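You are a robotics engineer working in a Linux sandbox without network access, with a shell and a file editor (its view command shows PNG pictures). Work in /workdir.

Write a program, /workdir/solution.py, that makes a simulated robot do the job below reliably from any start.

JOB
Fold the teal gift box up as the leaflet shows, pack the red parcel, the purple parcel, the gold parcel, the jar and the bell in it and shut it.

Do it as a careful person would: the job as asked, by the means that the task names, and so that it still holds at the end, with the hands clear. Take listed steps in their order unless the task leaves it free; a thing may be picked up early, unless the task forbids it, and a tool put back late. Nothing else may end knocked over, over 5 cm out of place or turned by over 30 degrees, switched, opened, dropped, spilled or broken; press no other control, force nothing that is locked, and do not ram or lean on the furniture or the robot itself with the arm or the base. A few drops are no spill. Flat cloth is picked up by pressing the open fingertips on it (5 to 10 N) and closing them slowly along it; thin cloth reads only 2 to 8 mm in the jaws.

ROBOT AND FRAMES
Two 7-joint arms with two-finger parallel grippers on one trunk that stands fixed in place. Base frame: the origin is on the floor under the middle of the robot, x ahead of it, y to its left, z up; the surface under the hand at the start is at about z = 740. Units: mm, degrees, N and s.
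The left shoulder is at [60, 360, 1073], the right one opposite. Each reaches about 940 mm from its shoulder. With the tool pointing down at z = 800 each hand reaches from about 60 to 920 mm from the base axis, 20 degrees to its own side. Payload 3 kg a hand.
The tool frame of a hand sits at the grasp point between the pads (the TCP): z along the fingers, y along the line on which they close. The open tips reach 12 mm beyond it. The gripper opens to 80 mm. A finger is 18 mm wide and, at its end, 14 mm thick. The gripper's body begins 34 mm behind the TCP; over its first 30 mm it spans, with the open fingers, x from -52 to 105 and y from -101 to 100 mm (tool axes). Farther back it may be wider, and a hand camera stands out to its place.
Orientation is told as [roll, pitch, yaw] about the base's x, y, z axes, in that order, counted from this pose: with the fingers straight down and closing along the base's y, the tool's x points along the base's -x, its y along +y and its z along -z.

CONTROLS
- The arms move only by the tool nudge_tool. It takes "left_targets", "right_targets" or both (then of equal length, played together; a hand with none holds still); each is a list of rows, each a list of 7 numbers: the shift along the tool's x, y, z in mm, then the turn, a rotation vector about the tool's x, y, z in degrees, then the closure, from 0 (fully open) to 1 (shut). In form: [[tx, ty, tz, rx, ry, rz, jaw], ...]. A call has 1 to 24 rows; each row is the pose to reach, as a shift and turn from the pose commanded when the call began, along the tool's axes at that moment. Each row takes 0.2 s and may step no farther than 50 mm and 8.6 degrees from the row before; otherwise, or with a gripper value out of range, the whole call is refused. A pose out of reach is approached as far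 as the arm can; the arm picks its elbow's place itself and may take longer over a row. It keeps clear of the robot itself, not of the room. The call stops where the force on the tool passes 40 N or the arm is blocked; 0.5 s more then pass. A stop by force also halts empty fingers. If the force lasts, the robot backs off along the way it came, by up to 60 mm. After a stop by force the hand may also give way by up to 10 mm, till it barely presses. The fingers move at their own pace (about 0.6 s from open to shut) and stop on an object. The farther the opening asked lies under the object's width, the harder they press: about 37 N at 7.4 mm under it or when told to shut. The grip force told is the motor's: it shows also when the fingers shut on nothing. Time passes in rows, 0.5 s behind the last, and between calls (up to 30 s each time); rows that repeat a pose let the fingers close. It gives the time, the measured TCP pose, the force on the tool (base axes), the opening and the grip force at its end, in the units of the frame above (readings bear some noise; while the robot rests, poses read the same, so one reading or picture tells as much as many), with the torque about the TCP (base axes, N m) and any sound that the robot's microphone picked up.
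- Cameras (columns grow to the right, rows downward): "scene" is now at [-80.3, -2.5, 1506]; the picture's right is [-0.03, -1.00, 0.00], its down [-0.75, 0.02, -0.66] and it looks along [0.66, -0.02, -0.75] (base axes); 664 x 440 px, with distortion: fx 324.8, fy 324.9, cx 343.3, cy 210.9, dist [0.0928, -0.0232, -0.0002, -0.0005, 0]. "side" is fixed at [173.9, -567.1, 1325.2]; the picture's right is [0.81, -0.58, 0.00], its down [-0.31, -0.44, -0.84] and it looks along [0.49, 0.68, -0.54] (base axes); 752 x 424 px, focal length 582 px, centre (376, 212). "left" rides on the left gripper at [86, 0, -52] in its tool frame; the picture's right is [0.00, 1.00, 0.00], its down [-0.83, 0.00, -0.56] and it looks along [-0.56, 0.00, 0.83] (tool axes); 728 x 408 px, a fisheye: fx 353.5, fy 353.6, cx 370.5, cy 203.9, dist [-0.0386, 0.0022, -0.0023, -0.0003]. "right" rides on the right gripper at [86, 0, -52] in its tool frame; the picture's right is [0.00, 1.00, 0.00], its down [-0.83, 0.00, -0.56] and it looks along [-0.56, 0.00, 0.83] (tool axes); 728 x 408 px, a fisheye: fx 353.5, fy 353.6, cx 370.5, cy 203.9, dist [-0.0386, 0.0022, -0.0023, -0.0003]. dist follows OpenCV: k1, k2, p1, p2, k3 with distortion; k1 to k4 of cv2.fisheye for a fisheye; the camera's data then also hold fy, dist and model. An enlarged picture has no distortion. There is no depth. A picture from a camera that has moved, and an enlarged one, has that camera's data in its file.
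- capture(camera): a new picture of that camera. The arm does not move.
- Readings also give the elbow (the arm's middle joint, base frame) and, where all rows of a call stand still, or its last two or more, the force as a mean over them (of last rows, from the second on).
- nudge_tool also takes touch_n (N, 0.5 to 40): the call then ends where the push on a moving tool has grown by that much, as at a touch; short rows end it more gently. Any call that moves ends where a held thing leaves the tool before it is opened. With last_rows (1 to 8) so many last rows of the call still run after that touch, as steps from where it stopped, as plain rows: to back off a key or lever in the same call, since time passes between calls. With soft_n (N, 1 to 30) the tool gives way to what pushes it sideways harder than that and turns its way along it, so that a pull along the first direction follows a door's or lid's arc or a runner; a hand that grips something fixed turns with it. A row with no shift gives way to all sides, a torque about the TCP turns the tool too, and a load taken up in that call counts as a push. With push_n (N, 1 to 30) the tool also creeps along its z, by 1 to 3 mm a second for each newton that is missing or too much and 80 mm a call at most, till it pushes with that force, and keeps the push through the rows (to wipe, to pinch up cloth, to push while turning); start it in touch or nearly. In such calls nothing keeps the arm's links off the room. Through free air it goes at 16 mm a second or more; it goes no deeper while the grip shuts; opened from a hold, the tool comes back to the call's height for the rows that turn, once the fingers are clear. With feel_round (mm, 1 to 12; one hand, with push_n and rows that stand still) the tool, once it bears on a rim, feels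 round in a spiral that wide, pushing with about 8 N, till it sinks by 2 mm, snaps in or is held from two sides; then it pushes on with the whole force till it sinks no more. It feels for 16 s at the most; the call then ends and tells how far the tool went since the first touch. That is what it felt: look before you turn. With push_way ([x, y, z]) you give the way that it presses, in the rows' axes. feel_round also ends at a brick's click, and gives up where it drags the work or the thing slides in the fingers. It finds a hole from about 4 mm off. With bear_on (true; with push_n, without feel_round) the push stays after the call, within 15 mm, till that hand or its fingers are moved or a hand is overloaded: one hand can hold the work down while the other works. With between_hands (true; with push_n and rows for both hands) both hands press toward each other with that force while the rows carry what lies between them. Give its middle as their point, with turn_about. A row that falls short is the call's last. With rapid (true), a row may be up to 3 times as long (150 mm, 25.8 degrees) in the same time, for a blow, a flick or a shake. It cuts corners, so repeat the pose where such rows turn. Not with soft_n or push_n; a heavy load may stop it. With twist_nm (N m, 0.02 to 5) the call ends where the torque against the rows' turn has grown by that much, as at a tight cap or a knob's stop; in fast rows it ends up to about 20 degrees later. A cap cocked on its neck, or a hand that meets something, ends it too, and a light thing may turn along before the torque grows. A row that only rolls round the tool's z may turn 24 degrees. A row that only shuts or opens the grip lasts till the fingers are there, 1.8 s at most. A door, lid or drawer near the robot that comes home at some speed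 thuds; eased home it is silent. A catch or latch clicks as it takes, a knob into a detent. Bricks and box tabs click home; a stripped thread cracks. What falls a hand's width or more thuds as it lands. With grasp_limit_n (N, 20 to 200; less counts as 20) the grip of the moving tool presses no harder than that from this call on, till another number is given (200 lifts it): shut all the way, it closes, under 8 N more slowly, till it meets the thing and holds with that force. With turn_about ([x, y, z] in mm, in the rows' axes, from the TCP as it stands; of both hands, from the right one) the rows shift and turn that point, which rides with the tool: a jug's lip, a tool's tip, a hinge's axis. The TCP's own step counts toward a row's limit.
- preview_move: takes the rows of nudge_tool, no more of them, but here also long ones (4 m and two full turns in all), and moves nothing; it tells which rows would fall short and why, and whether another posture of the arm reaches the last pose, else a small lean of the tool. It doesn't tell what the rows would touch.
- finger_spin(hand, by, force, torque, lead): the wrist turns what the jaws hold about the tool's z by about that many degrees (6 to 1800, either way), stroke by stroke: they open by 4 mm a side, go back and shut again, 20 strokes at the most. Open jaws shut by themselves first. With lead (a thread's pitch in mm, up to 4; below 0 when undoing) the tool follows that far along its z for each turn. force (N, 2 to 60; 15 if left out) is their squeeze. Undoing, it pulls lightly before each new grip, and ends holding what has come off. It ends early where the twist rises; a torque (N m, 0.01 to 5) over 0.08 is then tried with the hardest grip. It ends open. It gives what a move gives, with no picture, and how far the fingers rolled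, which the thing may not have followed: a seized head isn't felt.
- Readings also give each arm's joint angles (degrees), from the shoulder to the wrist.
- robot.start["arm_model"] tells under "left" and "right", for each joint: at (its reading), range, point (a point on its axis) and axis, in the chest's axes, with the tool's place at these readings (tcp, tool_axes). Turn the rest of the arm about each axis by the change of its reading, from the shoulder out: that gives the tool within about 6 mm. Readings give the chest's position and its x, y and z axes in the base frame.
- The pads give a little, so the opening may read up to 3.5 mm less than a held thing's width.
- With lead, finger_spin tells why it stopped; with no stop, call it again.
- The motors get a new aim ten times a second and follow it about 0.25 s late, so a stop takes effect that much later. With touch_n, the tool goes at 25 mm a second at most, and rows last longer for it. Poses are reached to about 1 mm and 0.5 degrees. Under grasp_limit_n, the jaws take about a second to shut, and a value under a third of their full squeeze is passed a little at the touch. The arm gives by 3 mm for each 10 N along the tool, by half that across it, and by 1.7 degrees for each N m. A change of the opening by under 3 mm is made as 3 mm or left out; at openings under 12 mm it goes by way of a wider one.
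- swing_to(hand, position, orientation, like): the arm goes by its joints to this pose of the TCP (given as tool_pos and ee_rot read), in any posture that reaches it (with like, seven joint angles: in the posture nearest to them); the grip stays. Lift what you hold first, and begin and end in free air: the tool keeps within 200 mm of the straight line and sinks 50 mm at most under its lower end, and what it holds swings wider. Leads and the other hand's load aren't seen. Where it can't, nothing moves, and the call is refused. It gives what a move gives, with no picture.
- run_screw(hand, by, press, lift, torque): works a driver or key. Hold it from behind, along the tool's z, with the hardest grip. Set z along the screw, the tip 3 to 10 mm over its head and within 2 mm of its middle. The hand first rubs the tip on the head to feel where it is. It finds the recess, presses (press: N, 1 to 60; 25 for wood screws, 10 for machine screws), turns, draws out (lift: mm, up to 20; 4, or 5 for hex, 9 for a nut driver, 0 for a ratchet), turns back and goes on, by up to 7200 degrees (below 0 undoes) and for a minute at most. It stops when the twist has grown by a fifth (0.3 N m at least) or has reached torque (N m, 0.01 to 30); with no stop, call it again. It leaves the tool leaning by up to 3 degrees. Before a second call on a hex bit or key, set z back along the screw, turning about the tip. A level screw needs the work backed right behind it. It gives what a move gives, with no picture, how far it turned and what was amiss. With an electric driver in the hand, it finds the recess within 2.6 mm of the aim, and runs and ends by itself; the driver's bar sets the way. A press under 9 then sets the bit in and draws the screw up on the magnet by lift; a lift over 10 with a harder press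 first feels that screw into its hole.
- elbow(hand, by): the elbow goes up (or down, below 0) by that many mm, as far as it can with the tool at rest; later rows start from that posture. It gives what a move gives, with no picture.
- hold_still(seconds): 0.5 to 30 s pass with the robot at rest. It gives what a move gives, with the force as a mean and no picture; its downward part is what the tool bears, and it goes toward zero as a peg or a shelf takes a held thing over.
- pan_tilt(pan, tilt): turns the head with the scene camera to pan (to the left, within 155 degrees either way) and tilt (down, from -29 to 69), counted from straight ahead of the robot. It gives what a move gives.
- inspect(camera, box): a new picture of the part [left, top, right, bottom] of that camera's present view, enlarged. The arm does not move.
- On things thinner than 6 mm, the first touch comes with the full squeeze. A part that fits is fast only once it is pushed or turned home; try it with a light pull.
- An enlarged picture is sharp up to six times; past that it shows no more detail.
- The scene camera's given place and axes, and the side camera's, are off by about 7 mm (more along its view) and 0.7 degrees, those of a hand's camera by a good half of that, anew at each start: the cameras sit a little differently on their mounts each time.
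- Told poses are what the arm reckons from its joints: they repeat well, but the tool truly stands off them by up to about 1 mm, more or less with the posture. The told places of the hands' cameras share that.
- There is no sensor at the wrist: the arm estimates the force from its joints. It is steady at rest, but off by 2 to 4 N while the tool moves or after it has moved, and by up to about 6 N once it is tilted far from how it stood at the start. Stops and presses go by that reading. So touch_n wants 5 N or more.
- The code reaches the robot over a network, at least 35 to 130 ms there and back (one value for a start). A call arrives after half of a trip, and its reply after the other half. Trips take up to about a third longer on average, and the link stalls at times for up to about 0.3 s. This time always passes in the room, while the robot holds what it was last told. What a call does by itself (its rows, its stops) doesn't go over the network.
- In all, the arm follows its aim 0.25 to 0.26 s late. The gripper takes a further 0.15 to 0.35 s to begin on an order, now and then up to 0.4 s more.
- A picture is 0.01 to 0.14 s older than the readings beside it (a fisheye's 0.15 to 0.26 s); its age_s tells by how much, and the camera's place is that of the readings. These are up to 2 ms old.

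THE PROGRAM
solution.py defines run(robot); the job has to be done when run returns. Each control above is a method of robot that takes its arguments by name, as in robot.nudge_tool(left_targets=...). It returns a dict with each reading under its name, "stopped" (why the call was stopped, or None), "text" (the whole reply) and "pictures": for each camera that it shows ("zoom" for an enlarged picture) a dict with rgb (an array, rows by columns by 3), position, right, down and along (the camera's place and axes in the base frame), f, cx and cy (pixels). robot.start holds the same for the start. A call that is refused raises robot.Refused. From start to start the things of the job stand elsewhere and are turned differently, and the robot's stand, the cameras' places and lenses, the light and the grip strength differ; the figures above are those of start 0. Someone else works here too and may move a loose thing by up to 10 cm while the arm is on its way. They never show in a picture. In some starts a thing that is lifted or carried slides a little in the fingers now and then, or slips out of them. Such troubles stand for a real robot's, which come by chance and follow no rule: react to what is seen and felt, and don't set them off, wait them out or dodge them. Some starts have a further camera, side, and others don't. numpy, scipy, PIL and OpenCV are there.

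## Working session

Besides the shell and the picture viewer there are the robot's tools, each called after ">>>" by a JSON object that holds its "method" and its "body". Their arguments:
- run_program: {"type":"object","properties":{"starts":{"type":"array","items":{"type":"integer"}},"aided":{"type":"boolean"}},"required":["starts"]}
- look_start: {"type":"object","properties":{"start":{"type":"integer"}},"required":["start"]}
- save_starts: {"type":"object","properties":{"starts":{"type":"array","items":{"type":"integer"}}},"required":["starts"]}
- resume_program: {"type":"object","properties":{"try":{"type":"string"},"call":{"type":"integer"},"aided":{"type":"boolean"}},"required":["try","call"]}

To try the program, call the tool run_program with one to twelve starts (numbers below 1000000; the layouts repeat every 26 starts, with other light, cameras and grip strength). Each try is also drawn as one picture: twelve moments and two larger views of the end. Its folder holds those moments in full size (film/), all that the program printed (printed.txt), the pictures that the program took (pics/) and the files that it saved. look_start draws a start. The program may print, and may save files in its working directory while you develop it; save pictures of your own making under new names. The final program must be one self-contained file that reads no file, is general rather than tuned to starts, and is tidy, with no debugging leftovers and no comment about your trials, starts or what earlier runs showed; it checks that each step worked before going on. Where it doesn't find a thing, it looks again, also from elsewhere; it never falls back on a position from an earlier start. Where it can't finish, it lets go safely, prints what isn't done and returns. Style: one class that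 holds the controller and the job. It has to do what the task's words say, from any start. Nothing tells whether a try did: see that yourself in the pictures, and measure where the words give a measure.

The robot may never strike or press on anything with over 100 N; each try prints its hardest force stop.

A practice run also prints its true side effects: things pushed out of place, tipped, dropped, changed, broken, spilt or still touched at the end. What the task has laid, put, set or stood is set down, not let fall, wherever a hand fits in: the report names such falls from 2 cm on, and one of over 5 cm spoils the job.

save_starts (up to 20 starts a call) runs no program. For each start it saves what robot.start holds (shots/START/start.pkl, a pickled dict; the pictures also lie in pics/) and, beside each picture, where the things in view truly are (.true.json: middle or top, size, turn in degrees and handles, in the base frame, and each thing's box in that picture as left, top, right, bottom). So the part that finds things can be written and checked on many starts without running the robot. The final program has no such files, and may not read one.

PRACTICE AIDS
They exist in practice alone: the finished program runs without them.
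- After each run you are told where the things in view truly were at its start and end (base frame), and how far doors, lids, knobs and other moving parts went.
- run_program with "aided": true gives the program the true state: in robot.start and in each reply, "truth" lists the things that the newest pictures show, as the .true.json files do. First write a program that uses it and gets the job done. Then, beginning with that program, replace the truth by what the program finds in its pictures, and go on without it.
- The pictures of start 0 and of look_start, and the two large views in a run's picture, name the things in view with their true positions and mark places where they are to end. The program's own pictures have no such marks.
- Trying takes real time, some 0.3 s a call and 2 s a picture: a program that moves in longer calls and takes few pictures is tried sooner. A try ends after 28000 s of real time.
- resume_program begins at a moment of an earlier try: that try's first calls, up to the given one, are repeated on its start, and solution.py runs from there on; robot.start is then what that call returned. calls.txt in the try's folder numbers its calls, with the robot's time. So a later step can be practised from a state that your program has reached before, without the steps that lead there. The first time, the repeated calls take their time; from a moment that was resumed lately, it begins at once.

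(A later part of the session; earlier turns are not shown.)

View /workdir/start0/pics/000_scene.png

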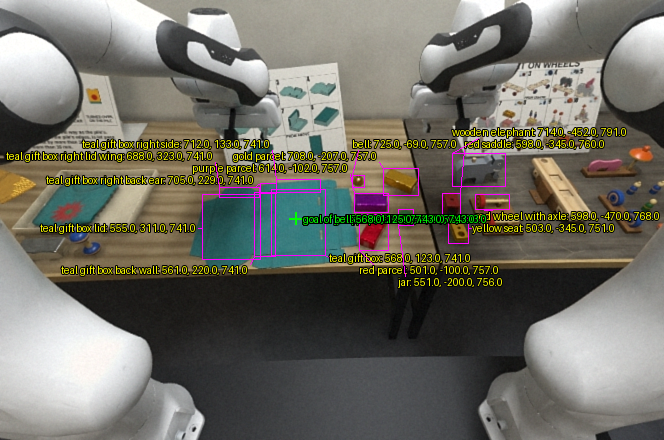

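View /workdir/start0/pics/000_left.png

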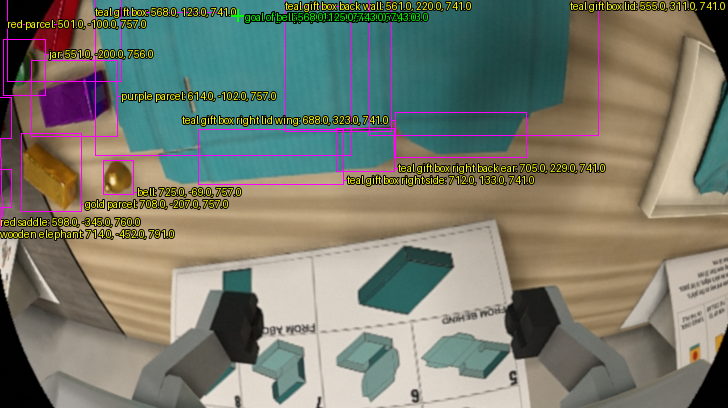

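View /workdir/start0/pics/000_side.png

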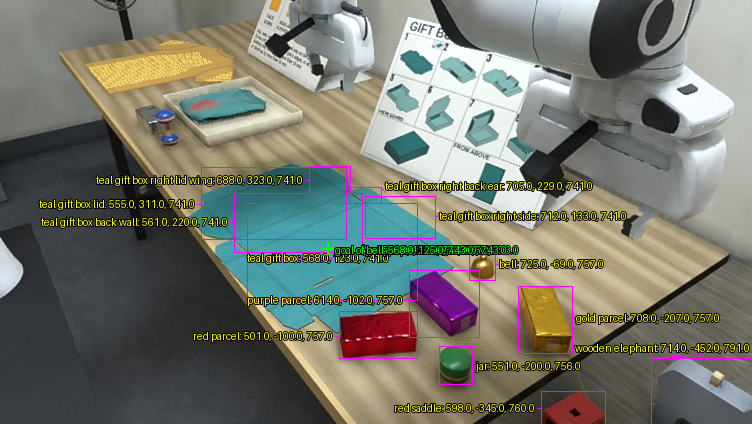

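```bash
cd /workdir; ls view tools runs; cat tools/summ.py; python3 tools/summ.py; cat m; cat p
```

```text
runs:
003_start0
004_start0
005_start0
006_start0
007_start0
008_start0
009_start0
010_start0
011_start0
012_start0
013_start8

tools:
ortho.py
summ.py

view:
fing.png
leaf1.png
leaf2.png
m.png
m1.png
ortho.png
scenes_a.png
scenes_b.png
scenes_c.png
import json,pickle,glob,os
for s in range(26):
    th={}
    for f in glob.glob(f'shots/{s}/pics/*.true.json'):
        for t in json.load(open(f))['things']: th[t['name']]=t
    st=pickle.load(open(f'shots/{s}/start.pkl','rb'))
    print('==',s,st['left_tool_pos'],st['right_tool_pos'],st['chest position'],st['head pan, tilt'],list(st['pictures']))
    for n,t in th.items():
        if any(k in n for k in ['gift','parcel','jar','bell']):
            if 'moves' in t:
                if s<3: print('   ',n,t['centre'],t.get('pivot'),t.get('axis'),t.get('handles'))
            else: print('   ',n,t.get('centre',t.get('top')),t['size'],t['yaw'],t.get('foot_top_z'))
    print('    others:',[(n,t.get('centre')) for n,t in th.items() if not any(k in n for k in ['gift','parcel','jar','bell'])])
== 0 [645.6, 238.1, 987.9] [640.8, -282.0, 1007.8] [-0.0, -0.0, 1073.2] [-1.7, 48.6] ['scene', 'right', 'left', 'side']
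    teal gift box [568.0, 123.0, 741.0] [243.0, 148.0, 3.0] 4.0 [740.0, 743.0]
    red parcel [501.0, -100.0, 757.0] [101.0, 50.0, 34.0] 152.0 [740.0, 774.0]
    teal gift box inside [568.0, 125.0, 743.0] [216.0, 111.0] 4.0 None
    purple parcel [614.0, -102.0, 757.0] [101.0, 50.0, 34.0] -93.0 [740.0, 774.0]
    gold parcel [708.0, -207.0, 757.0] [101.0, 50.0, 34.0] -125.0 [740.0, 774.0]
    jar [551.0, -200.0, 756.0] [41.0, 41.0, 33.0] 7.0 [740.0, 773.0]
    bell [725.0, -69.0, 757.0] [40.0, 40.0, 34.0] 180.0 [740.0, 774.0]
    teal gift box right back ear [705.0, 229.0, 741.0] [707.0, 204.0, 741.0] [1.0, 0.07, 0.0] [[699.0, 248.0, 741.0]]
    teal gift box back wall [561.0, 220.0, 741.0] [563.0, 197.0, 741.0] [1.0, 0.07, 0.0] None
    teal gift box right lid wing [688.0, 323.0, 741.0] [671.0, 319.0, 741.0] [0.07, -1.0, 0.0] [[699.0, 334.0, 741.0]]
    teal gift box lid [555.0, 311.0, 741.0] [560.0, 242.0, 741.0] [1.0, 0.07, 0.0] None
    teal gift box right side [712.0, 133.0, 741.0] [689.0, 132.0, 741.0] [0.07, -1.0, 0.0] None
    others: [('red saddle', [598.0, -345.0, 760.0]), ('wooden elephant', [714.0, -452.0, 791.0]), ('red wheel with axle', [598.0, -470.0, 768.0]), ('yellow seat', [503.0, -345.0, 751.0])]
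== 1 [539.8, 388.1, 1021.4] [596.4, -171.2, 1032.1] [0.0, 0.0, 1073.0] [6.2, 45.2] ['scene', 'right', 'left', 'side']
    teal gift box [667.0, 306.0, 741.0] [243.0, 148.0, 3.0] 4.0 [740.0, 743.0]
    red parcel [556.0, 25.0, 757.0] [101.0, 50.0, 34.0] 176.0 [740.0, 774.0]
    teal gift box inside [666.0, 308.0, 743.0] [216.0, 111.0] 4.0 None
    purple parcel [682.0, 33.0, 757.0] [101.0, 50.0, 34.0] -87.0 [740.0, 774.0]
    gold parcel [867.0, -4.0, 757.0] [101.0, 50.0, 34.0] 28.0 [740.0, 774.0]
    jar [763.0, -117.0, 756.0] [41.0, 41.0, 33.0] 19.0 [740.0, 773.0]
    bell [545.0, -74.0, 757.0] [40.0, 40.0, 34.0] -55.0 [740.0, 774.0]
    teal gift box left back ear [516.0, 392.0, 741.0] [517.0, 367.0, 741.0] [1.0, 0.07, 0.0] [[524.0, 412.0, 741.0]]
    teal gift box left side [523.0, 296.0, 741.0] [545.0, 298.0, 741.0] [-0.07, 1.0, 0.0] None
    teal gift box left lid wing [520.0, 488.0, 741.0] [537.0, 486.0, 741.0] [-0.07, 1.0, 0.0] [[507.0, 497.0, 741.0]]
    teal gift box back wall [660.0, 403.0, 741.0] [662.0, 380.0, 741.0] [1.0, 0.07, 0.0] None
    teal gift box lid [654.0, 494.0, 741.0] [658.0, 425.0, 741.0] [1.0, 0.07, 0.0] None
    others: [('red saddle', [648.0, -245.0, 760.0]), ('yellow seat', [553.0, -245.0, 751.0]), ('red wheel with axle', [648.0, -370.0, 768.0])]
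== 2 [634.4, 207.1, 1051.3] [546.9, -226.1, 1006.7] [-0.1, 0.2, 1073.0] [1.7, 48.0] ['scene', 'right', 'left', 'side']
    teal gift box [532.0, 159.0, 741.0] [243.0, 148.0, 3.0] 18.0 [740.0, 743.0]
    red parcel [470.0, -79.0, 757.0] [101.0, 50.0, 34.0] -2.0 [740.0, 774.0]
    teal gift box inside [531.0, 160.0, 743.0] [216.0, 111.0] 18.0 None
    purple parcel [808.0, -160.0, 757.0] [101.0, 50.0, 34.0] -145.0 [740.0, 774.0]
    gold parcel [656.0, -165.0, 757.0] [101.0, 50.0, 34.0] 176.0 [740.0, 774.0]
    jar [466.0, -269.0, 756.0] [41.0, 41.0, 33.0] 79.0 [740.0, 773.0]
    bell [437.0, -186.0, 757.0] [40.0, 40.0, 34.0] 104.0 [740.0, 774.0]
    teal gift box right side [669.0, 204.0, 741.0] [647.0, 196.0, 741.0] [0.31, -0.95, 0.0] None
    teal gift box right back ear [639.0, 295.0, 741.0] [647.0, 271.0, 741.0] [0.95, 0.31, 0.0] [[629.0, 312.0, 741.0]]
    teal gift box right front ear [700.0, 109.0, 741.0] [691.0, 136.0, 741.0] [-0.95, -0.31, 0.0] [[702.0, 87.0, 741.0]]
    teal gift box back wall [502.0, 251.0, 741.0] [509.0, 229.0, 741.0] [0.95, 0.31, 0.0] None
    teal gift box front wall [562.0, 67.0, 741.0] [555.0, 88.0, 741.0] [-0.95, -0.31, 0.0] None
    others: [('red saddle', [548.0, -395.0, 760.0]), ('yellow seat', [453.0, -395.0, 751.0]), ('wish box leaflet', [905.0, 138.0, 873.0]), ('red wheel with axle', [548.0, -520.0, 768.0])]
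== 3 [506.2, 242.7, 990.8] [489.1, -217.2, 989.4] [0.0, -0.1, 1072.9] [0.3, 50.8] ['scene', 'right', 'left', 'side']
    teal gift box [545.0, 219.0, 741.0] [243.0, 148.0, 3.0] 3.0 [740.0, 743.0]
    red parcel [388.0, -72.0, 757.0] [101.0, 50.0, 34.0] 160.0 [740.0, 774.0]
    teal gift box inside [545.0, 221.0, 743.0] [216.0, 111.0] 3.0 None
    purple parcel [519.0, -70.0, 757.0] [101.0, 50.0, 34.0] -105.0 [740.0, 774.0]
    gold parcel [682.0, -67.0, 757.0] [101.0, 50.0, 34.0] -172.0 [740.0, 774.0]
    jar [721.0, -166.0, 756.0] [41.0, 41.0, 33.0] 101.0 [740.0, 773.0]
    bell [488.0, -191.0, 757.0] [40.0, 40.0, 34.0] -37.0 [740.0, 774.0]
    others: [('red saddle', [498.0, -345.0, 760.0]), ('yellow seat', [403.0, -345.0, 751.0])]
== 4 [491.3, 238.9, 1078.2] [519.1, -183.8, 1042.3] [-0.1, 0.0, 1073.0] [6.8, 47.2] ['scene', 'right', 'left', 'side']
    teal gift box [588.0, 320.0, 741.0] [243.0, 148.0, 3.0] -1.0 [740.0, 743.0]
    red parcel [481.0, -34.0, 757.0] [101.0, 50.0, 34.0] -64.0 [740.0, 774.0]
    teal gift box inside [588.0, 321.0, 743.0] [216.0, 111.0] -1.0 None
    purple parcel [633.0, -62.0, 757.0] [101.0, 50.0, 34.0] -171.0 [740.0, 774.0]
    gold parcel [603.0, 37.0, 757.0] [101.0, 50.0, 34.0] -161.0 [740.0, 774.0]
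    jar [593.0, -154.0, 756.0] [41.0, 41.0, 33.0] 86.0 [740.0, 773.0]
    bell [761.0, -71.0, 757.0] [40.0, 40.0, 34.0] 112.0 [740.0, 774.0]
    others: [('red saddle', [598.0, -245.0, 760.0]), ('yellow seat', [503.0, -245.0, 751.0]), ('red wheel with axle', [598.0, -370.0, 768.0])]
== 5 [572.1, 189.7, 1049.2] [520.2, -257.7, 985.0] [-0.1, 0.1, 1072.9] [20.3, 52.6] ['scene', 'right', 'left', 'side']
    teal gift box [567.0, 217.0, 741.0] [243.0, 148.0, 3.0] 20.0 [740.0, 743.0]
    red parcel [529.0, -145.0, 757.0] [101.0, 50.0, 34.0] 115.0 [740.0, 774.0]
    teal gift box inside [567.0, 218.0, 743.0] [216.0, 111.0] 20.0 None
    purple parcel [636.0, -83.0, 757.0] [101.0, 50.0, 34.0] -103.0 [740.0, 774.0]
    gold parcel [775.0, -158.0, 757.0] [101.0, 50.0, 34.0] -3.0 [740.0, 774.0]
    jar [431.0, -193.0, 756.0] [41.0, 41.0, 33.0] 93.0 [740.0, 773.0]
    bell [480.0, -26.0, 757.0] [40.0, 40.0, 34.0] -41.0 [740.0, 774.0]
    others: [('red saddle', [598.0, -345.0, 760.0]), ('yellow seat', [503.0, -345.0, 751.0]), ('red wheel with axle', [598.0, -470.0, 768.0]), ('wooden elephant', [714.0, -452.0, 791.0])]
== 6 [577.3, 192.6, 974.8] [572.3, -264.4, 1052.1] [0.1, -0.0, 1072.8] [-3.6, 45.6] ['scene', 'right', 'left', 'side']
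    teal gift box [618.0, 169.0, 741.0] [243.0, 148.0, 3.0] 3.0 [740.0, 743.0]
    red parcel [604.0, -206.0, 757.0] [101.0, 50.0, 34.0] 92.0 [740.0, 774.0]
    teal gift box inside [618.0, 170.0, 743.0] [216.0, 111.0] 3.0 None
    purple parcel [589.0, -71.0, 757.0] [101.0, 50.0, 34.0] -81.0 [740.0, 774.0]
    gold parcel [847.0, -56.0, 757.0] [101.0, 50.0, 34.0] 58.0 [740.0, 774.0]
    jar [496.0, -165.0, 756.0] [41.0, 41.0, 33.0] 104.0 [740.0, 773.0]
    bell [738.0, -137.0, 757.0] [40.0, 40.0, 34.0] -148.0 [740.0, 774.0]
    others: []
== 7 [636.5, 197.3, 1005.2] [611.3, -267.5, 982.4] [0.1, -0.2, 1072.9] [14.5, 55.3] ['scene', 'right', 'left', 'side']
    teal gift box [666.0, 207.0, 741.0] [243.0, 148.0, 3.0] -28.0 [740.0, 743.0]
    red parcel [825.0, -292.0, 757.0] [101.0, 50.0, 34.0] -111.0 [740.0, 774.0]
    teal gift box inside [667.0, 208.0, 743.0] [216.0, 111.0] -28.0 None
    purple parcel [653.0, -138.0, 757.0] [101.0, 50.0, 34.0] -75.0 [740.0, 774.0]
    gold parcel [894.0, -152.0, 757.0] [101.0, 50.0, 34.0] -103.0 [740.0, 774.0]
    jar [559.0, -95.0, 756.0] [41.0, 41.0, 33.0] 145.0 [740.0, 773.0]
    bell [614.0, -244.0, 757.0] [40.0, 40.0, 34.0] -4.0 [740.0, 774.0]
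    others: [('yellow seat', [603.0, -395.0, 751.0]), ('red saddle', [698.0, -395.0, 760.0]), ('red wheel with axle', [618.0, -520.0, 768.0])]
== 8 [591.2, 242.3, 1069.3] [511.1, -284.1, 1027.5] [-0.0, 0.2, 1073.1] [2.2, 46.7] ['scene', 'right', 'left', 'side']
    teal gift box [702.0, 175.0, 741.0] [243.0, 148.0, 3.0] 4.0 [740.0, 743.0]
    red parcel [621.0, -204.0, 757.0] [101.0, 50.0, 34.0] 32.0 [740.0, 774.0]
    teal gift box inside [702.0, 177.0, 743.0] [216.0, 111.0] 4.0 None
    purple parcel [520.0, -185.0, 757.0] [101.0, 50.0, 34.0] -86.0 [740.0, 774.0]
    gold parcel [752.0, -160.0, 757.0] [101.0, 50.0, 34.0] 86.0 [740.0, 774.0]
    jar [600.0, -60.0, 756.0] [41.0, 41.0, 33.0] 53.0 [740.0, 773.0]
    bell [843.0, -145.0, 757.0] [40.0, 40.0, 34.0] -6.0 [740.0, 774.0]
    others: [('yellow seat', [553.0, -395.0, 751.0]), ('red saddle', [648.0, -395.0, 760.0]), ('red wheel with axle', [648.0, -520.0, 768.0])]
== 9 [530.0, 271.8, 1047.7] [549.5, -197.2, 1058.4] [-0.1, 0.1, 1073.0] [5.8, 48.9] ['scene', 'right', 'left', 'side']
    teal gift box [598.0, 191.0, 741.0] [243.0, 148.0, 3.0] 27.0 [740.0, 743.0]
    red parcel [555.0, -41.0, 757.0] [101.0, 50.0, 34.0] 4.0 [740.0, 774.0]
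    teal gift box inside [597.0, 192.0, 743.0] [216.0, 111.0] 27.0 None
    purple parcel [666.0, -168.0, 757.0] [101.0, 50.0, 34.0] 40.0 [740.0, 774.0]
    gold parcel [444.0, -98.0, 757.0] [101.0, 50.0, 34.0] -95.0 [740.0, 774.0]
    jar [757.0, -212.0, 756.0] [41.0, 41.0, 33.0] 0.0 [740.0, 773.0]
    bell [558.0, -177.0, 757.0] [40.0, 40.0, 34.0] -159.0 [740.0, 774.0]
    others: [('red saddle', [598.0, -345.0, 760.0]), ('yellow seat', [503.0, -345.0, 751.0])]
== 10 [590.9, 222.3, 1068.4] [632.9, -236.1, 987.5] [0.1, -0.1, 1073.0] [2.2, 47.5] ['scene', 'right', 'left', 'side']
    teal gift box [603.0, 225.0, 741.0] [243.0, 148.0, 3.0] 27.0 [740.0, 743.0]
    red parcel [748.0, -289.0, 757.0] [101.0, 50.0, 34.0] 54.0 [740.0, 774.0]
    teal gift box inside [602.0, 226.0, 743.0] [216.0, 111.0] 27.0 None
    purple parcel [605.0, -95.0, 757.0] [101.0, 50.0, 34.0] 17.0 [740.0, 774.0]
    gold parcel [742.0, -109.0, 757.0] [101.0, 50.0, 34.0] -35.0 [740.0, 774.0]
    jar [483.0, -126.0, 756.0] [41.0, 41.0, 33.0] -85.0 [740.0, 773.0]
    bell [486.0, -238.0, 757.0] [40.0, 40.0, 34.0] -94.0 [740.0, 774.0]
    others: [('red saddle', [598.0, -395.0, 760.0]), ('yellow seat', [503.0, -395.0, 751.0]), ('wooden elephant', [714.0, -502.0, 791.0]), ('red wheel with axle', [518.0, -520.0, 768.0])]
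== 11 [590.3, 275.9, 1043.8] [557.7, -227.5, 994.0] [-0.0, 0.0, 1072.9] [5.4, 46.2] ['scene', 'right', 'left', 'side']
    teal gift box [643.0, 151.0, 741.0] [243.0, 148.0, 3.0] 8.0 [740.0, 743.0]
    red parcel [519.0, -153.0, 757.0] [101.0, 50.0, 34.0] 127.0 [740.0, 774.0]
    teal gift box inside [643.0, 153.0, 743.0] [216.0, 111.0] 8.0 None
    purple parcel [649.0, -58.0, 757.0] [101.0, 50.0, 34.0] -178.0 [740.0, 774.0]
    gold parcel [903.0, -130.0, 757.0] [101.0, 50.0, 34.0] 158.0 [740.0, 774.0]
    jar [765.0, -83.0, 756.0] [41.0, 41.0, 33.0] -78.0 [740.0, 773.0]
    bell [681.0, -208.0, 757.0] [40.0, 40.0, 34.0] 112.0 [740.0, 774.0]
    others: [('yellow seat', [553.0, -345.0, 751.0]), ('red saddle', [648.0, -345.0, 760.0]), ('red wheel with axle', [648.0, -470.0, 768.0])]
== 12 [593.2, 334.9, 979.1] [573.6, -161.9, 1069.4] [0.0, -0.0, 1073.1] [9.9, 47.8] ['scene', 'right', 'left', 'side']
    teal gift box [601.0, 323.0, 741.0] [243.0, 148.0, 3.0] 14.0 [740.0, 743.0]
    red parcel [496.0, 24.0, 757.0] [101.0, 50.0, 34.0] -20.0 [740.0, 774.0]
    teal gift box inside [601.0, 324.0, 743.0] [216.0, 111.0] 14.0 None
    purple parcel [595.0, -87.0, 757.0] [101.0, 50.0, 34.0] -45.0 [740.0, 774.0]
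    gold parcel [774.0, 47.0, 757.0] [101.0, 50.0, 34.0] -115.0 [740.0, 774.0]
    jar [817.0, -78.0, 756.0] [41.0, 41.0, 33.0] 142.0 [740.0, 773.0]
    bell [698.0, -48.0, 757.0] [40.0, 40.0, 34.0] -92.0 [740.0, 774.0]
    others: []
== 13 [517.5, 149.4, 1018.7] [469.4, -323.8, 1026.1] [0.2, 0.2, 1073.0] [8.5, 57.9] ['scene', 'right', 'left', 'side']
    teal gift box [402.0, 179.0, 741.0] [243.0, 148.0, 3.0] 19.0 [740.0, 743.0]
    red parcel [299.0, -54.0, 757.0] [101.0, 50.0, 34.0] -152.0 [740.0, 774.0]
    teal gift box inside [401.0, 180.0, 743.0] [216.0, 111.0] 19.0 None
    purple parcel [625.0, -159.0, 757.0] [101.0, 50.0, 34.0] -20.0 [740.0, 774.0]
    gold parcel [253.0, -198.0, 757.0] [101.0, 50.0, 34.0] 94.0 [740.0, 774.0]
    jar [460.0, -80.0, 756.0] [41.0, 41.0, 33.0] -15.0 [740.0, 773.0]
    bell [456.0, -173.0, 757.0] [40.0, 40.0, 34.0] 2.0 [740.0, 774.0]
    others: [('wooden elephant', [514.0, -452.0, 791.0]), ('red saddle', [398.0, -345.0, 760.0]), ('wish box leaflet', [716.0, 140.0, 873.0]), ('red wheel with axle', [398.0, -470.0, 768.0])]
== 14 [533.8, 215.0, 1057.6] [551.9, -303.4, 1062.4] [-0.1, -0.2, 1072.8] [-6.6, 48.0] ['scene', 'right', 'left', 'side']
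    teal gift box [557.0, 154.0, 741.0] [243.0, 148.0, 3.0] 14.0 [740.0, 743.0]
    red parcel [775.0, -287.0, 757.0] [101.0, 50.0, 34.0] -75.0 [740.0, 774.0]
    teal gift box inside [557.0, 156.0, 743.0] [216.0, 111.0] 14.0 None
    purple parcel [591.0, -122.0, 757.0] [101.0, 50.0, 34.0] -80.0 [740.0, 774.0]
    gold parcel [717.0, -150.0, 757.0] [101.0, 50.0, 34.0] -84.0 [740.0, 774.0]
    jar [520.0, -267.0, 756.0] [41.0, 41.0, 33.0] 157.0 [740.0, 773.0]
    bell [820.0, -150.0, 757.0] [40.0, 40.0, 34.0] 93.0 [740.0, 774.0]
    others: [('red saddle', [598.0, -395.0, 760.0]), ('yellow seat', [503.0, -395.0, 751.0]), ('red wheel with axle', [598.0, -520.0, 768.0])]
== 15 [543.5, 318.2, 1029.4] [540.4, -241.3, 1035.3] [-0.1, 0.1, 1073.0] [5.8, 46.2] ['scene', 'right', 'left', 'side']
    teal gift box [712.0, 212.0, 741.0] [243.0, 148.0, 3.0] 17.0 [740.0, 743.0]
    red parcel [594.0, -11.0, 757.0] [101.0, 50.0, 34.0] 12.0 [740.0, 774.0]
    teal gift box inside [712.0, 214.0, 743.0] [216.0, 111.0] 17.0 None
    purple parcel [690.0, -199.0, 757.0] [101.0, 50.0, 34.0] 44.0 [740.0, 774.0]
    gold parcel [812.0, -119.0, 757.0] [101.0, 50.0, 34.0] 54.0 [740.0, 774.0]
    jar [731.0, -17.0, 756.0] [41.0, 41.0, 33.0] 89.0 [740.0, 773.0]
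    bell [603.0, -94.0, 757.0] [40.0, 40.0, 34.0] 66.0 [740.0, 774.0]
    others: [('yellow seat', [553.0, -295.0, 751.0]), ('red saddle', [648.0, -295.0, 760.0]), ('red wheel with axle', [648.0, -420.0, 768.0])]
== 16 [630.0, 215.2, 986.5] [635.4, -234.7, 1042.5] [-0.0, 0.1, 1073.0] [-1.2, 49.8] ['scene', 'right', 'left', 'side']
    teal gift box [494.0, 215.0, 741.0] [243.0, 148.0, 3.0] -5.0 [740.0, 743.0]
    red parcel [560.0, -41.0, 757.0] [101.0, 50.0, 34.0] 110.0 [740.0, 774.0]
    teal gift box inside [494.0, 217.0, 743.0] [216.0, 111.0] -5.0 None
    purple parcel [629.0, -195.0, 757.0] [101.0, 50.0, 34.0] 131.0 [740.0, 774.0]
    gold parcel [670.0, -65.0, 757.0] [101.0, 50.0, 34.0] -3.0 [740.0, 774.0]
    jar [416.0, -87.0, 756.0] [41.0, 41.0, 33.0] 151.0 [740.0, 773.0]
    bell [771.0, -152.0, 757.0] [40.0, 40.0, 34.0] -109.0 [740.0, 774.0]
    others: [('wish box leaflet', [882.0, 186.0, 873.0]), ('red saddle', [548.0, -295.0, 760.0]), ('wooden elephant', [664.0, -402.0, 791.0])]
== 17 [508.1, 123.1, 975.2] [546.3, -341.2, 1013.0] [-0.0, 0.0, 1073.0] [-11.6, 48.0] ['scene', 'right', 'left', 'side']
    teal gift box [674.0, 111.0, 741.0] [243.0, 148.0, 3.0] 7.0 [740.0, 743.0]
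    red parcel [553.0, -191.0, 757.0] [101.0, 50.0, 34.0] -28.0 [740.0, 774.0]
    teal gift box inside [674.0, 112.0, 743.0] [216.0, 111.0] 7.0 None
    purple parcel [681.0, -176.0, 757.0] [101.0, 50.0, 34.0] -63.0 [740.0, 774.0]
    gold parcel [566.0, -303.0, 757.0] [101.0, 50.0, 34.0] 28.0 [740.0, 774.0]
    jar [681.0, -283.0, 756.0] [41.0, 41.0, 33.0] -132.0 [740.0, 773.0]
    bell [788.0, -197.0, 757.0] [40.0, 40.0, 34.0] -123.0 [740.0, 774.0]
    others: [('yellow seat', [553.0, -445.0, 751.0]), ('red saddle', [648.0, -445.0, 760.0]), ('red wheel with axle', [568.0, -570.0, 768.0])]
== 18 [512.1, 236.3, 990.2] [562.1, -215.9, 1007.1] [-0.0, -0.1, 1073.0] [-0.8, 47.1] ['scene', 'right', 'left', 'side']
    teal gift box [629.0, 172.0, 741.0] [243.0, 148.0, 3.0] 28.0 [740.0, 743.0]
    red parcel [530.0, -164.0, 757.0] [101.0, 50.0, 34.0] 60.0 [740.0, 774.0]
    teal gift box inside [628.0, 173.0, 743.0] [216.0, 111.0] 28.0 None
    purple parcel [652.0, -197.0, 757.0] [101.0, 50.0, 34.0] -30.0 [740.0, 774.0]
    gold parcel [758.0, -132.0, 757.0] [101.0, 50.0, 34.0] -84.0 [740.0, 774.0]
    jar [757.0, -26.0, 756.0] [41.0, 41.0, 33.0] 14.0 [740.0, 773.0]
    bell [772.0, -255.0, 757.0] [40.0, 40.0, 34.0] -52.0 [740.0, 774.0]
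    others: [('red saddle', [648.0, -395.0, 760.0]), ('yellow seat', [553.0, -395.0, 751.0])]
== 19 [578.3, 251.3, 1059.2] [612.2, -205.0, 1024.0] [0.0, -0.1, 1073.1] [5.7, 45.9] ['scene', 'right', 'left', 'side']
    teal gift box [709.0, 256.0, 741.0] [243.0, 148.0, 3.0] 23.0 [740.0, 743.0]
    red parcel [593.0, -125.0, 757.0] [101.0, 50.0, 34.0] 109.0 [740.0, 774.0]
    teal gift box inside [708.0, 258.0, 743.0] [216.0, 111.0] 23.0 None
    purple parcel [686.0, -49.0, 757.0] [101.0, 50.0, 34.0] -86.0 [740.0, 774.0]
    gold parcel [787.0, -179.0, 757.0] [101.0, 50.0, 34.0] -170.0 [740.0, 774.0]
    jar [781.0, -78.0, 756.0] [41.0, 41.0, 33.0] -134.0 [740.0, 773.0]
    bell [578.0, 6.0, 757.0] [40.0, 40.0, 34.0] -14.0 [740.0, 774.0]
    others: [('red saddle', [698.0, -345.0, 760.0]), ('yellow seat', [603.0, -345.0, 751.0]), ('red wheel with axle', [698.0, -470.0, 768.0])]
== 20 [588.7, 175.3, 1069.9] [605.6, -276.6, 1020.9] [-0.2, -0.2, 1072.8] [0.7, 43.3] ['scene', 'right', 'left', 'side']
    teal gift box [716.0, 222.0, 741.0] [243.0, 148.0, 3.0] -1.0 [740.0, 743.0]
    red parcel [679.0, -84.0, 757.0] [101.0, 50.0, 34.0] -72.0 [740.0, 774.0]
    teal gift box inside [716.0, 223.0, 743.0] [216.0, 111.0] -1.0 None
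    purple parcel [697.0, -227.0, 757.0] [101.0, 50.0, 34.0] -68.0 [740.0, 774.0]
    gold parcel [885.0, -185.0, 757.0] [101.0, 50.0, 34.0] 151.0 [740.0, 774.0]
    jar [613.0, -191.0, 756.0] [41.0, 41.0, 33.0] 149.0 [740.0, 773.0]
    bell [778.0, -214.0, 757.0] [40.0, 40.0, 34.0] -80.0 [740.0, 774.0]
    others: [('yellow seat', [653.0, -345.0, 751.0]), ('red saddle', [748.0, -345.0, 760.0]), ('red wheel with axle', [748.0, -470.0, 768.0])]
== 21 [523.6, 245.7, 972.9] [447.8, -253.4, 1070.8] [0.1, 0.2, 1073.0] [2.0, 45.8] ['scene', 'right', 'left', 'side']
    teal gift box [656.0, 169.0, 741.0] [243.0, 148.0, 3.0] -29.0 [740.0, 743.0]
    red parcel [548.0, -86.0, 757.0] [101.0, 50.0, 34.0] 163.0 [740.0, 774.0]
    teal gift box inside [657.0, 171.0, 743.0] [216.0, 111.0] -29.0 None
    purple parcel [646.0, -215.0, 757.0] [101.0, 50.0, 34.0] -10.0 [740.0, 774.0]
    gold parcel [792.0, -71.0, 757.0] [101.0, 50.0, 34.0] -147.0 [740.0, 774.0]
    jar [526.0, -219.0, 756.0] [41.0, 41.0, 33.0] -113.0 [740.0, 773.0]
    bell [684.0, -89.0, 757.0] [40.0, 40.0, 34.0] 24.0 [740.0, 774.0]
    others: []
== 22 [562.5, 195.1, 1068.2] [583.2, -318.9, 972.7] [-0.1, -0.0, 1073.0] [-1.8, 47.1] ['scene', 'right', 'left', 'side']
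    teal gift box [624.0, 137.0, 741.0] [243.0, 148.0, 3.0] 13.0 [740.0, 743.0]
    red parcel [517.0, -176.0, 757.0] [101.0, 50.0, 34.0] -88.0 [740.0, 774.0]
    teal gift box inside [624.0, 139.0, 743.0] [216.0, 111.0] 13.0 None
    purple parcel [592.0, -138.0, 757.0] [101.0, 50.0, 34.0] -88.0 [740.0, 774.0]
    gold parcel [789.0, -227.0, 757.0] [101.0, 50.0, 34.0] 17.0 [740.0, 774.0]
    jar [443.0, -190.0, 756.0] [41.0, 41.0, 33.0] -75.0 [740.0, 773.0]
    bell [695.0, -138.0, 757.0] [40.0, 40.0, 34.0] 152.0 [740.0, 774.0]
    others: [('red saddle', [598.0, -395.0, 760.0]), ('yellow seat', [503.0, -395.0, 751.0]), ('red wheel with axle', [518.0, -520.0, 768.0]), ('wooden elephant', [714.0, -502.0, 791.0])]
== 23 [540.2, 232.3, 1022.7] [594.6, -210.6, 1043.5] [-0.0, -0.1, 1072.9] [3.0, 46.4] ['scene', 'right', 'left', 'side']
    teal gift box [633.0, 214.0, 741.0] [243.0, 148.0, 3.0] 22.0 [740.0, 743.0]
    red parcel [582.0, -161.0, 757.0] [101.0, 50.0, 34.0] -3.0 [740.0, 774.0]
    teal gift box inside [632.0, 216.0, 743.0] [216.0, 111.0] 22.0 None
    purple parcel [603.0, -67.0, 757.0] [101.0, 50.0, 34.0] -1.0 [740.0, 774.0]
    gold parcel [734.0, -91.0, 757.0] [101.0, 50.0, 34.0] -175.0 [740.0, 774.0]
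    jar [815.0, -199.0, 756.0] [41.0, 41.0, 33.0] 161.0 [740.0, 773.0]
    bell [481.0, -179.0, 757.0] [40.0, 40.0, 34.0] -146.0 [740.0, 774.0]
    others: [('red saddle', [598.0, -345.0, 760.0]), ('yellow seat', [503.0, -345.0, 751.0])]
== 24 [624.9, 306.4, 1026.6] [573.6, -233.2, 1002.6] [-0.1, 0.2, 1073.1] [4.0, 47.8] ['scene', 'right', 'left', 'side']
    teal gift box [567.0, 182.0, 741.0] [243.0, 148.0, 3.0] 1.0 [740.0, 743.0]
    red parcel [500.0, -109.0, 757.0] [101.0, 50.0, 34.0] 17.0 [740.0, 774.0]
    teal gift box inside [567.0, 184.0, 743.0] [216.0, 111.0] 1.0 None
    purple parcel [672.0, -56.0, 757.0] [101.0, 50.0, 34.0] -176.0 [740.0, 774.0]
    gold parcel [770.0, -175.0, 757.0] [101.0, 50.0, 34.0] -176.0 [740.0, 774.0]
    jar [616.0, -144.0, 756.0] [41.0, 41.0, 33.0] 100.0 [740.0, 773.0]
    bell [605.0, -213.0, 757.0] [40.0, 40.0, 34.0] -113.0 [740.0, 774.0]
    others: [('red saddle', [598.0, -345.0, 760.0]), ('yellow seat', [503.0, -345.0, 751.0]), ('red wheel with axle', [518.0, -470.0, 768.0])]
== 25 [462.7, 270.1, 1054.3] [569.3, -203.6, 1035.1] [0.2, 0.0, 1072.9] [9.1, 51.8] ['scene', 'right', 'left', 'side']
    teal gift box [573.0, 236.0, 741.0] [243.0, 148.0, 3.0] -13.0 [740.0, 743.0]
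    red parcel [411.0, -97.0, 757.0] [101.0, 50.0, 34.0] 94.0 [740.0, 774.0]
    teal gift box inside [574.0, 238.0, 743.0] [216.0, 111.0] -13.0 None
    purple parcel [515.0, -11.0, 757.0] [101.0, 50.0, 34.0] -14.0 [740.0, 774.0]
    gold parcel [564.0, -154.0, 757.0] [101.0, 50.0, 34.0] -168.0 [740.0, 774.0]
    jar [398.0, 36.0, 756.0] [41.0, 41.0, 33.0] 14.0 [740.0, 773.0]
    bell [708.0, -40.0, 757.0] [40.0, 40.0, 34.0] 6.0 [740.0, 774.0]
    others: [('red saddle', [548.0, -295.0, 760.0]), ('yellow seat', [453.0, -295.0, 751.0]), ('wooden elephant', [664.0, -402.0, 791.0]), ('red wheel with axle', [468.0, -420.0, 768.0])]
#!/usr/bin/env python3
# montage of last run's pictures: ./m [run-offset|dir] pattern cols width [indices]
import sys,glob,cv2,numpy as np,os
a=sys.argv[1:]
d=sorted(glob.glob('/workdir/runs/*'))[-int(a[0])] if a[0].isdigit() else a[0]
fs=sorted(glob.glob(d+'/pics/'+a[1]+'.png'))+sorted(glob.glob(d+'/'+a[1]+'.png'))
cols=int(a[2]); w=int(a[3])
if len(a)>4: fs=eval('np.array(fs)['+a[4]+']').tolist()
ims=[]
for f in fs:
    i=cv2.imread(f); h=int(w*0.58); s=min(w/i.shape[1],h/i.shape[0]); i=cv2.resize(i,None,fx=s,fy=s,interpolation=cv2.INTER_AREA)
    c=np.zeros((h,w,3),np.uint8); c[:i.shape[0],:i.shape[1]]=i[:h,:w]; cv2.putText(c,os.path.basename(f)[:-4],(4,14),0,.5,(0,255,255),1); ims.append(c)
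while len(ims)%cols: ims.append(ims[0]*0)
cv2.imwrite('/workdir/view/m.png',np.vstack([np.hstack(ims[i:i+cols]) for i in range(0,len(ims),cols)])); print(d,len(fs))
#!/bin/bash
d=$(ls -d /workdir/runs/* | sort | tail -${1:-1}); for x in $d; do echo $x; grep -v -E "^(left_|right_|chest|head|time_s)" $x/printed.txt; done
```

View /workdir/view/leaf1.png

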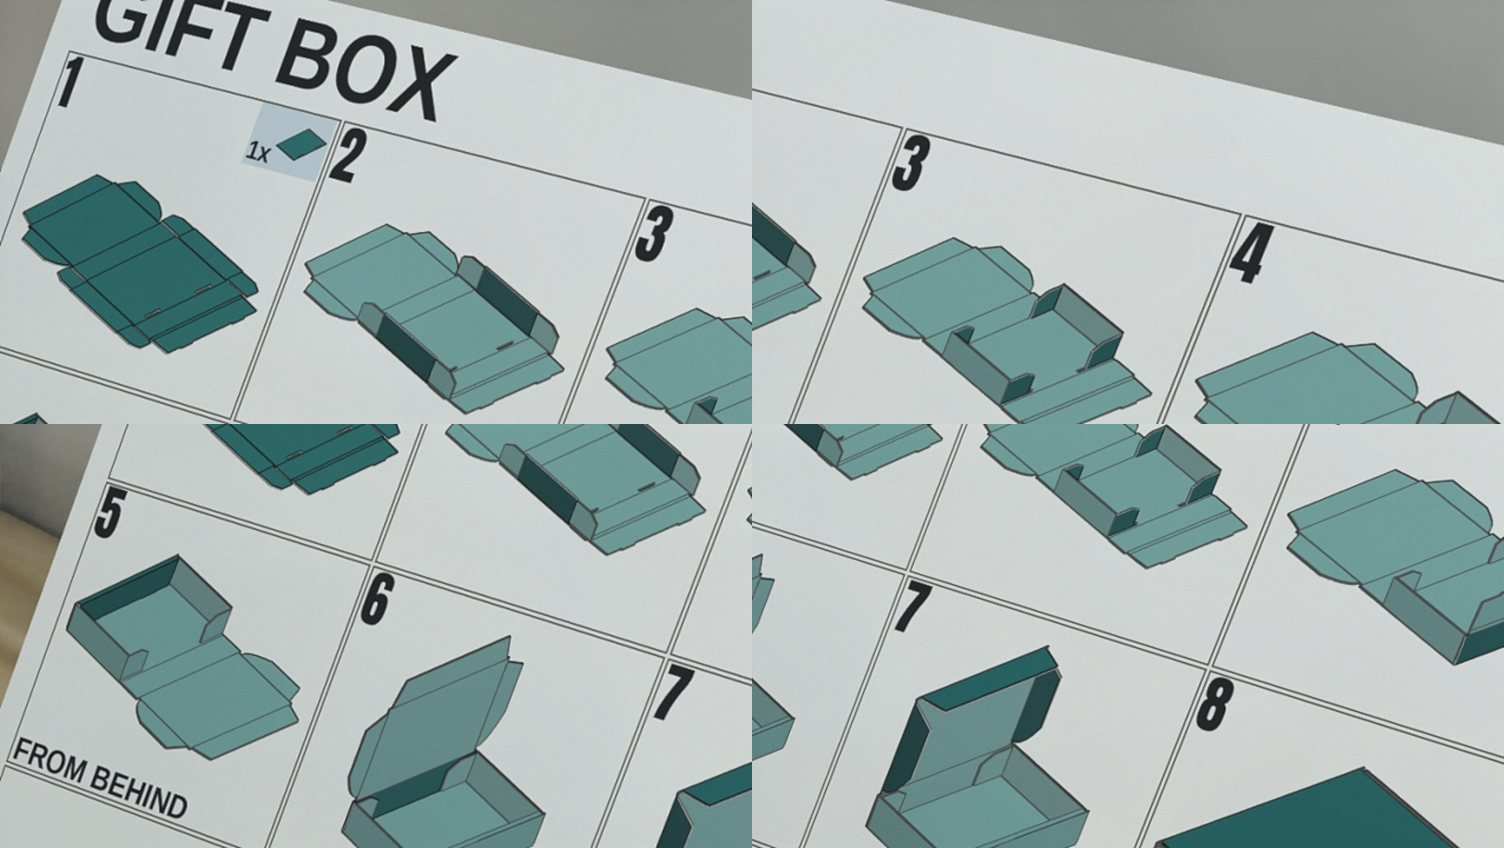

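View /workdir/view/fing.png

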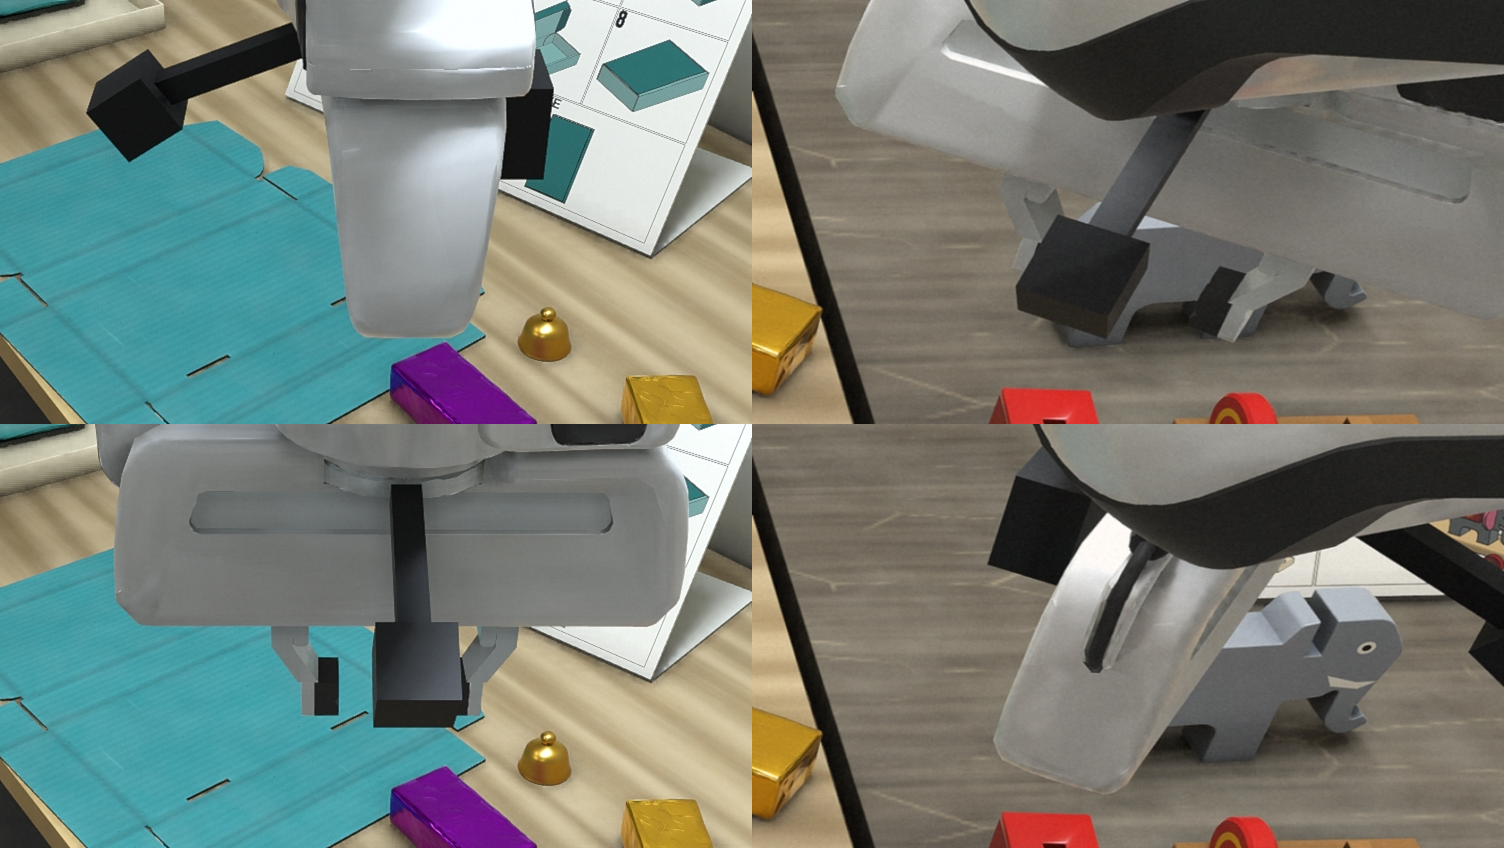

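View /workdir/view/ortho.png

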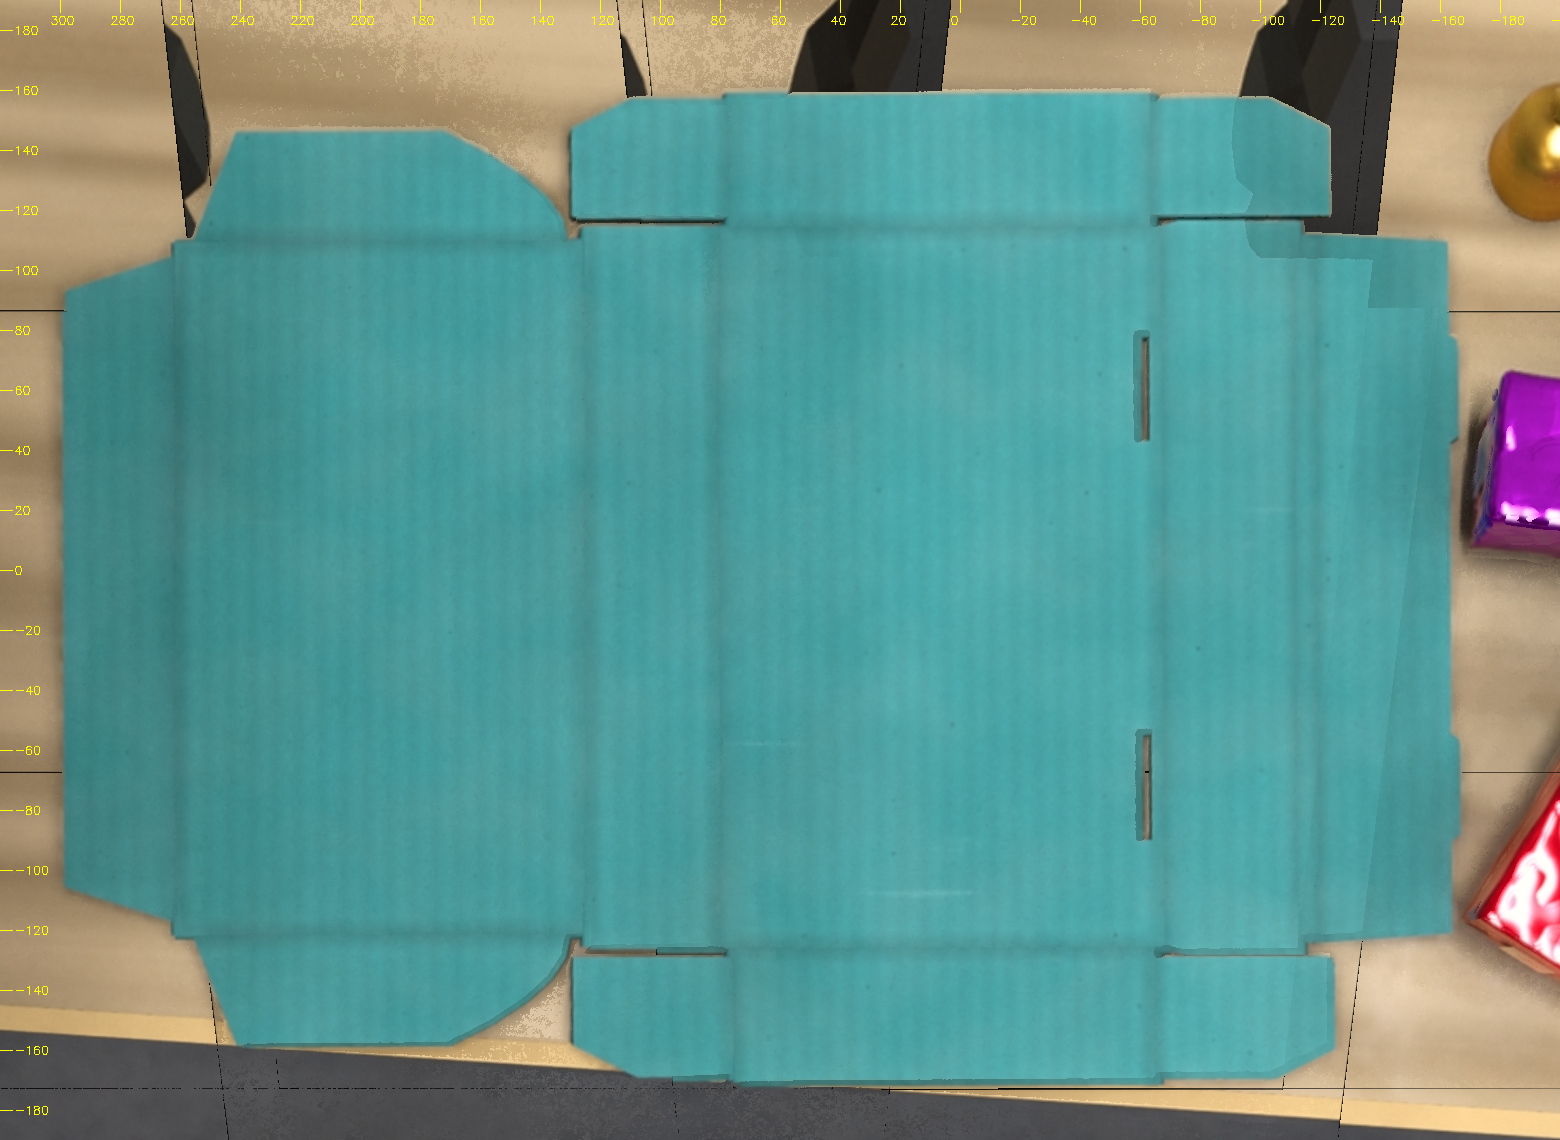

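```bash
cd /workdir; python3 -c "
import pickle,json
st=pickle.load(open('shots/0/start.pkl','rb'))
print(st.keys())
print(json.dumps(st['arm_model']))
print(st['text'][:1500])
"; tail -5 runs/013_start8/calls.txt | cut -c1-400; ls runs/013_start8
```

```text
dict_keys(['stopped', 'text', 'time_s', 'left_tool_pos', 'left_ee_rot', 'left_wrist_force', 'left_moment', 'left_gripper_width', 'left_grip_force', 'left_joint angles', 'left_elbow', 'right_tool_pos', 'right_ee_rot', 'right_wrist_force', 'right_moment', 'right_gripper_width', 'right_grip_force', 'right_joint angles', 'right_elbow', 'chest position', 'chest axes', 'head pan, tilt', 'pictures', 'arm_model'])
{"left": {"at": [7.09, 13.62, 4.91, 113.5, -1.46, 53.01, 12.81], "range": [[-164.0, 164.0], [-99.0, 99.0], [-164.0, 164.0], [6.0, 174.0], [-164.0, 164.0], [-33.0, 179.0], [-209.0, 119.0]], "point": [[60.0, 360.0, 0.0], [60.0, 360.0, 0.0], [133.8, 350.8, 307.1], [212.2, 334.0, 287.8], [560.1, 257.5, 122.1], [560.1, 257.5, 122.1], [645.8, 238.1, 15.0]], "axis": [[0.0, 0.0, -1.0], [0.1235, 0.9924, 0.0], [-0.2337, 0.0291, -0.9719], [0.2055, 0.9785, -0.0201], [-0.7784, 0.1759, 0.6027], [0.2205, 0.9754, 0.0002], [0.0011, -0.0005, 1.0]], "slides": [false, false, false, false, false, false, false], "tcp": [645.7, 238.2, -85.0], "tool_axes": [[-1.0, -0.0013, 0.0011], [-0.0013, 1.0, 0.0005], [-0.0011, 0.0005, -1.0]]}, "right": {"at": [5.58, 10.16, 2.19, 115.18, -0.51, 54.58, 8.03], "range": [[-164.0, 164.0], [-99.0, 99.0], [-164.0, 164.0], [6.0, 174.0], [-164.0, 164.0], [-33.0, 179.0], [-209.0, 119.0]], "point": [[60.0, -360.0, 0.0], [60.0, -360.0, 0.0], [115.5, -354.6, 311.0], [196.0, -343.6, 296.5], [553.5, -294.0, 141.7], [553.5, -294.0, 141.7], [640.8, -281.7, 34.8]], "axis": [[0.0, 0.0, 1.0], [-0.0972, 0.9953, 0.0], [0.1756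, 0.0172, 0.9843], [-0.1345, 0.9909, 0.0067], [0.8078, 0.1136, -0.5783], [-0.1397, 0.9902, -0.0006], [0.0015, -0.0004, -1.0]], "slides": [false, false, false, false, false, false, false], "tcp": [641.0, -281.7, -65.2], "tool_axes": [[-1.0, 0.0001, -0.0015], [0.0001, 1.0, -0.0004], [0.0015, -0.0004, -1.0]]}}
time_s: 0.0
left_tool_pos: [645.6, 238.1, 987.9]
left_ee_rot: [0.0, 0.1, 0.1]
left_wrist_force: [0.0, 0.0, 0.0]
left_moment: [0.0, 0.0, 0.0]
left_gripper_width: 80.1
left_grip_force: 0.1
left_joint angles: [7.1, 13.6, 4.9, 113.5, -1.5, 53.0, 12.8]
left_elbow: [212.0, 333.9, 1360.8]
right_tool_pos: [640.8, -282.0, 1007.8]
right_ee_rot: [0.0, -0.1, 0.0]
right_wrist_force: [0.0, 0.0, 0.0]
right_moment: [0.0, 0.0, 0.0]
right_gripper_width: 80.1
right_grip_force: 0.0
right_joint angles: [5.6, 10.2, 2.2, 115.2, -0.5, 54.6, 8.0]
right_elbow: [196.0, -344.0, 1369.0]
chest position: [-0.0, -0.0, 1073.2]
chest axes: [[1.0, -0.0002, 0.0], [0.0002, 1.0, 0.0], [0.0, 0.0, 1.0]]
head pan, tilt: [-1.7, 48.6]
71 116.2 s nudge_tool
72 118.3 s nudge_tool
73 120.6 s nudge_tool
74 121.7 s nudge_tool
75 121.8 s inspect
calls.txt
film
film.png
pics
printed.txt
solution.py
```

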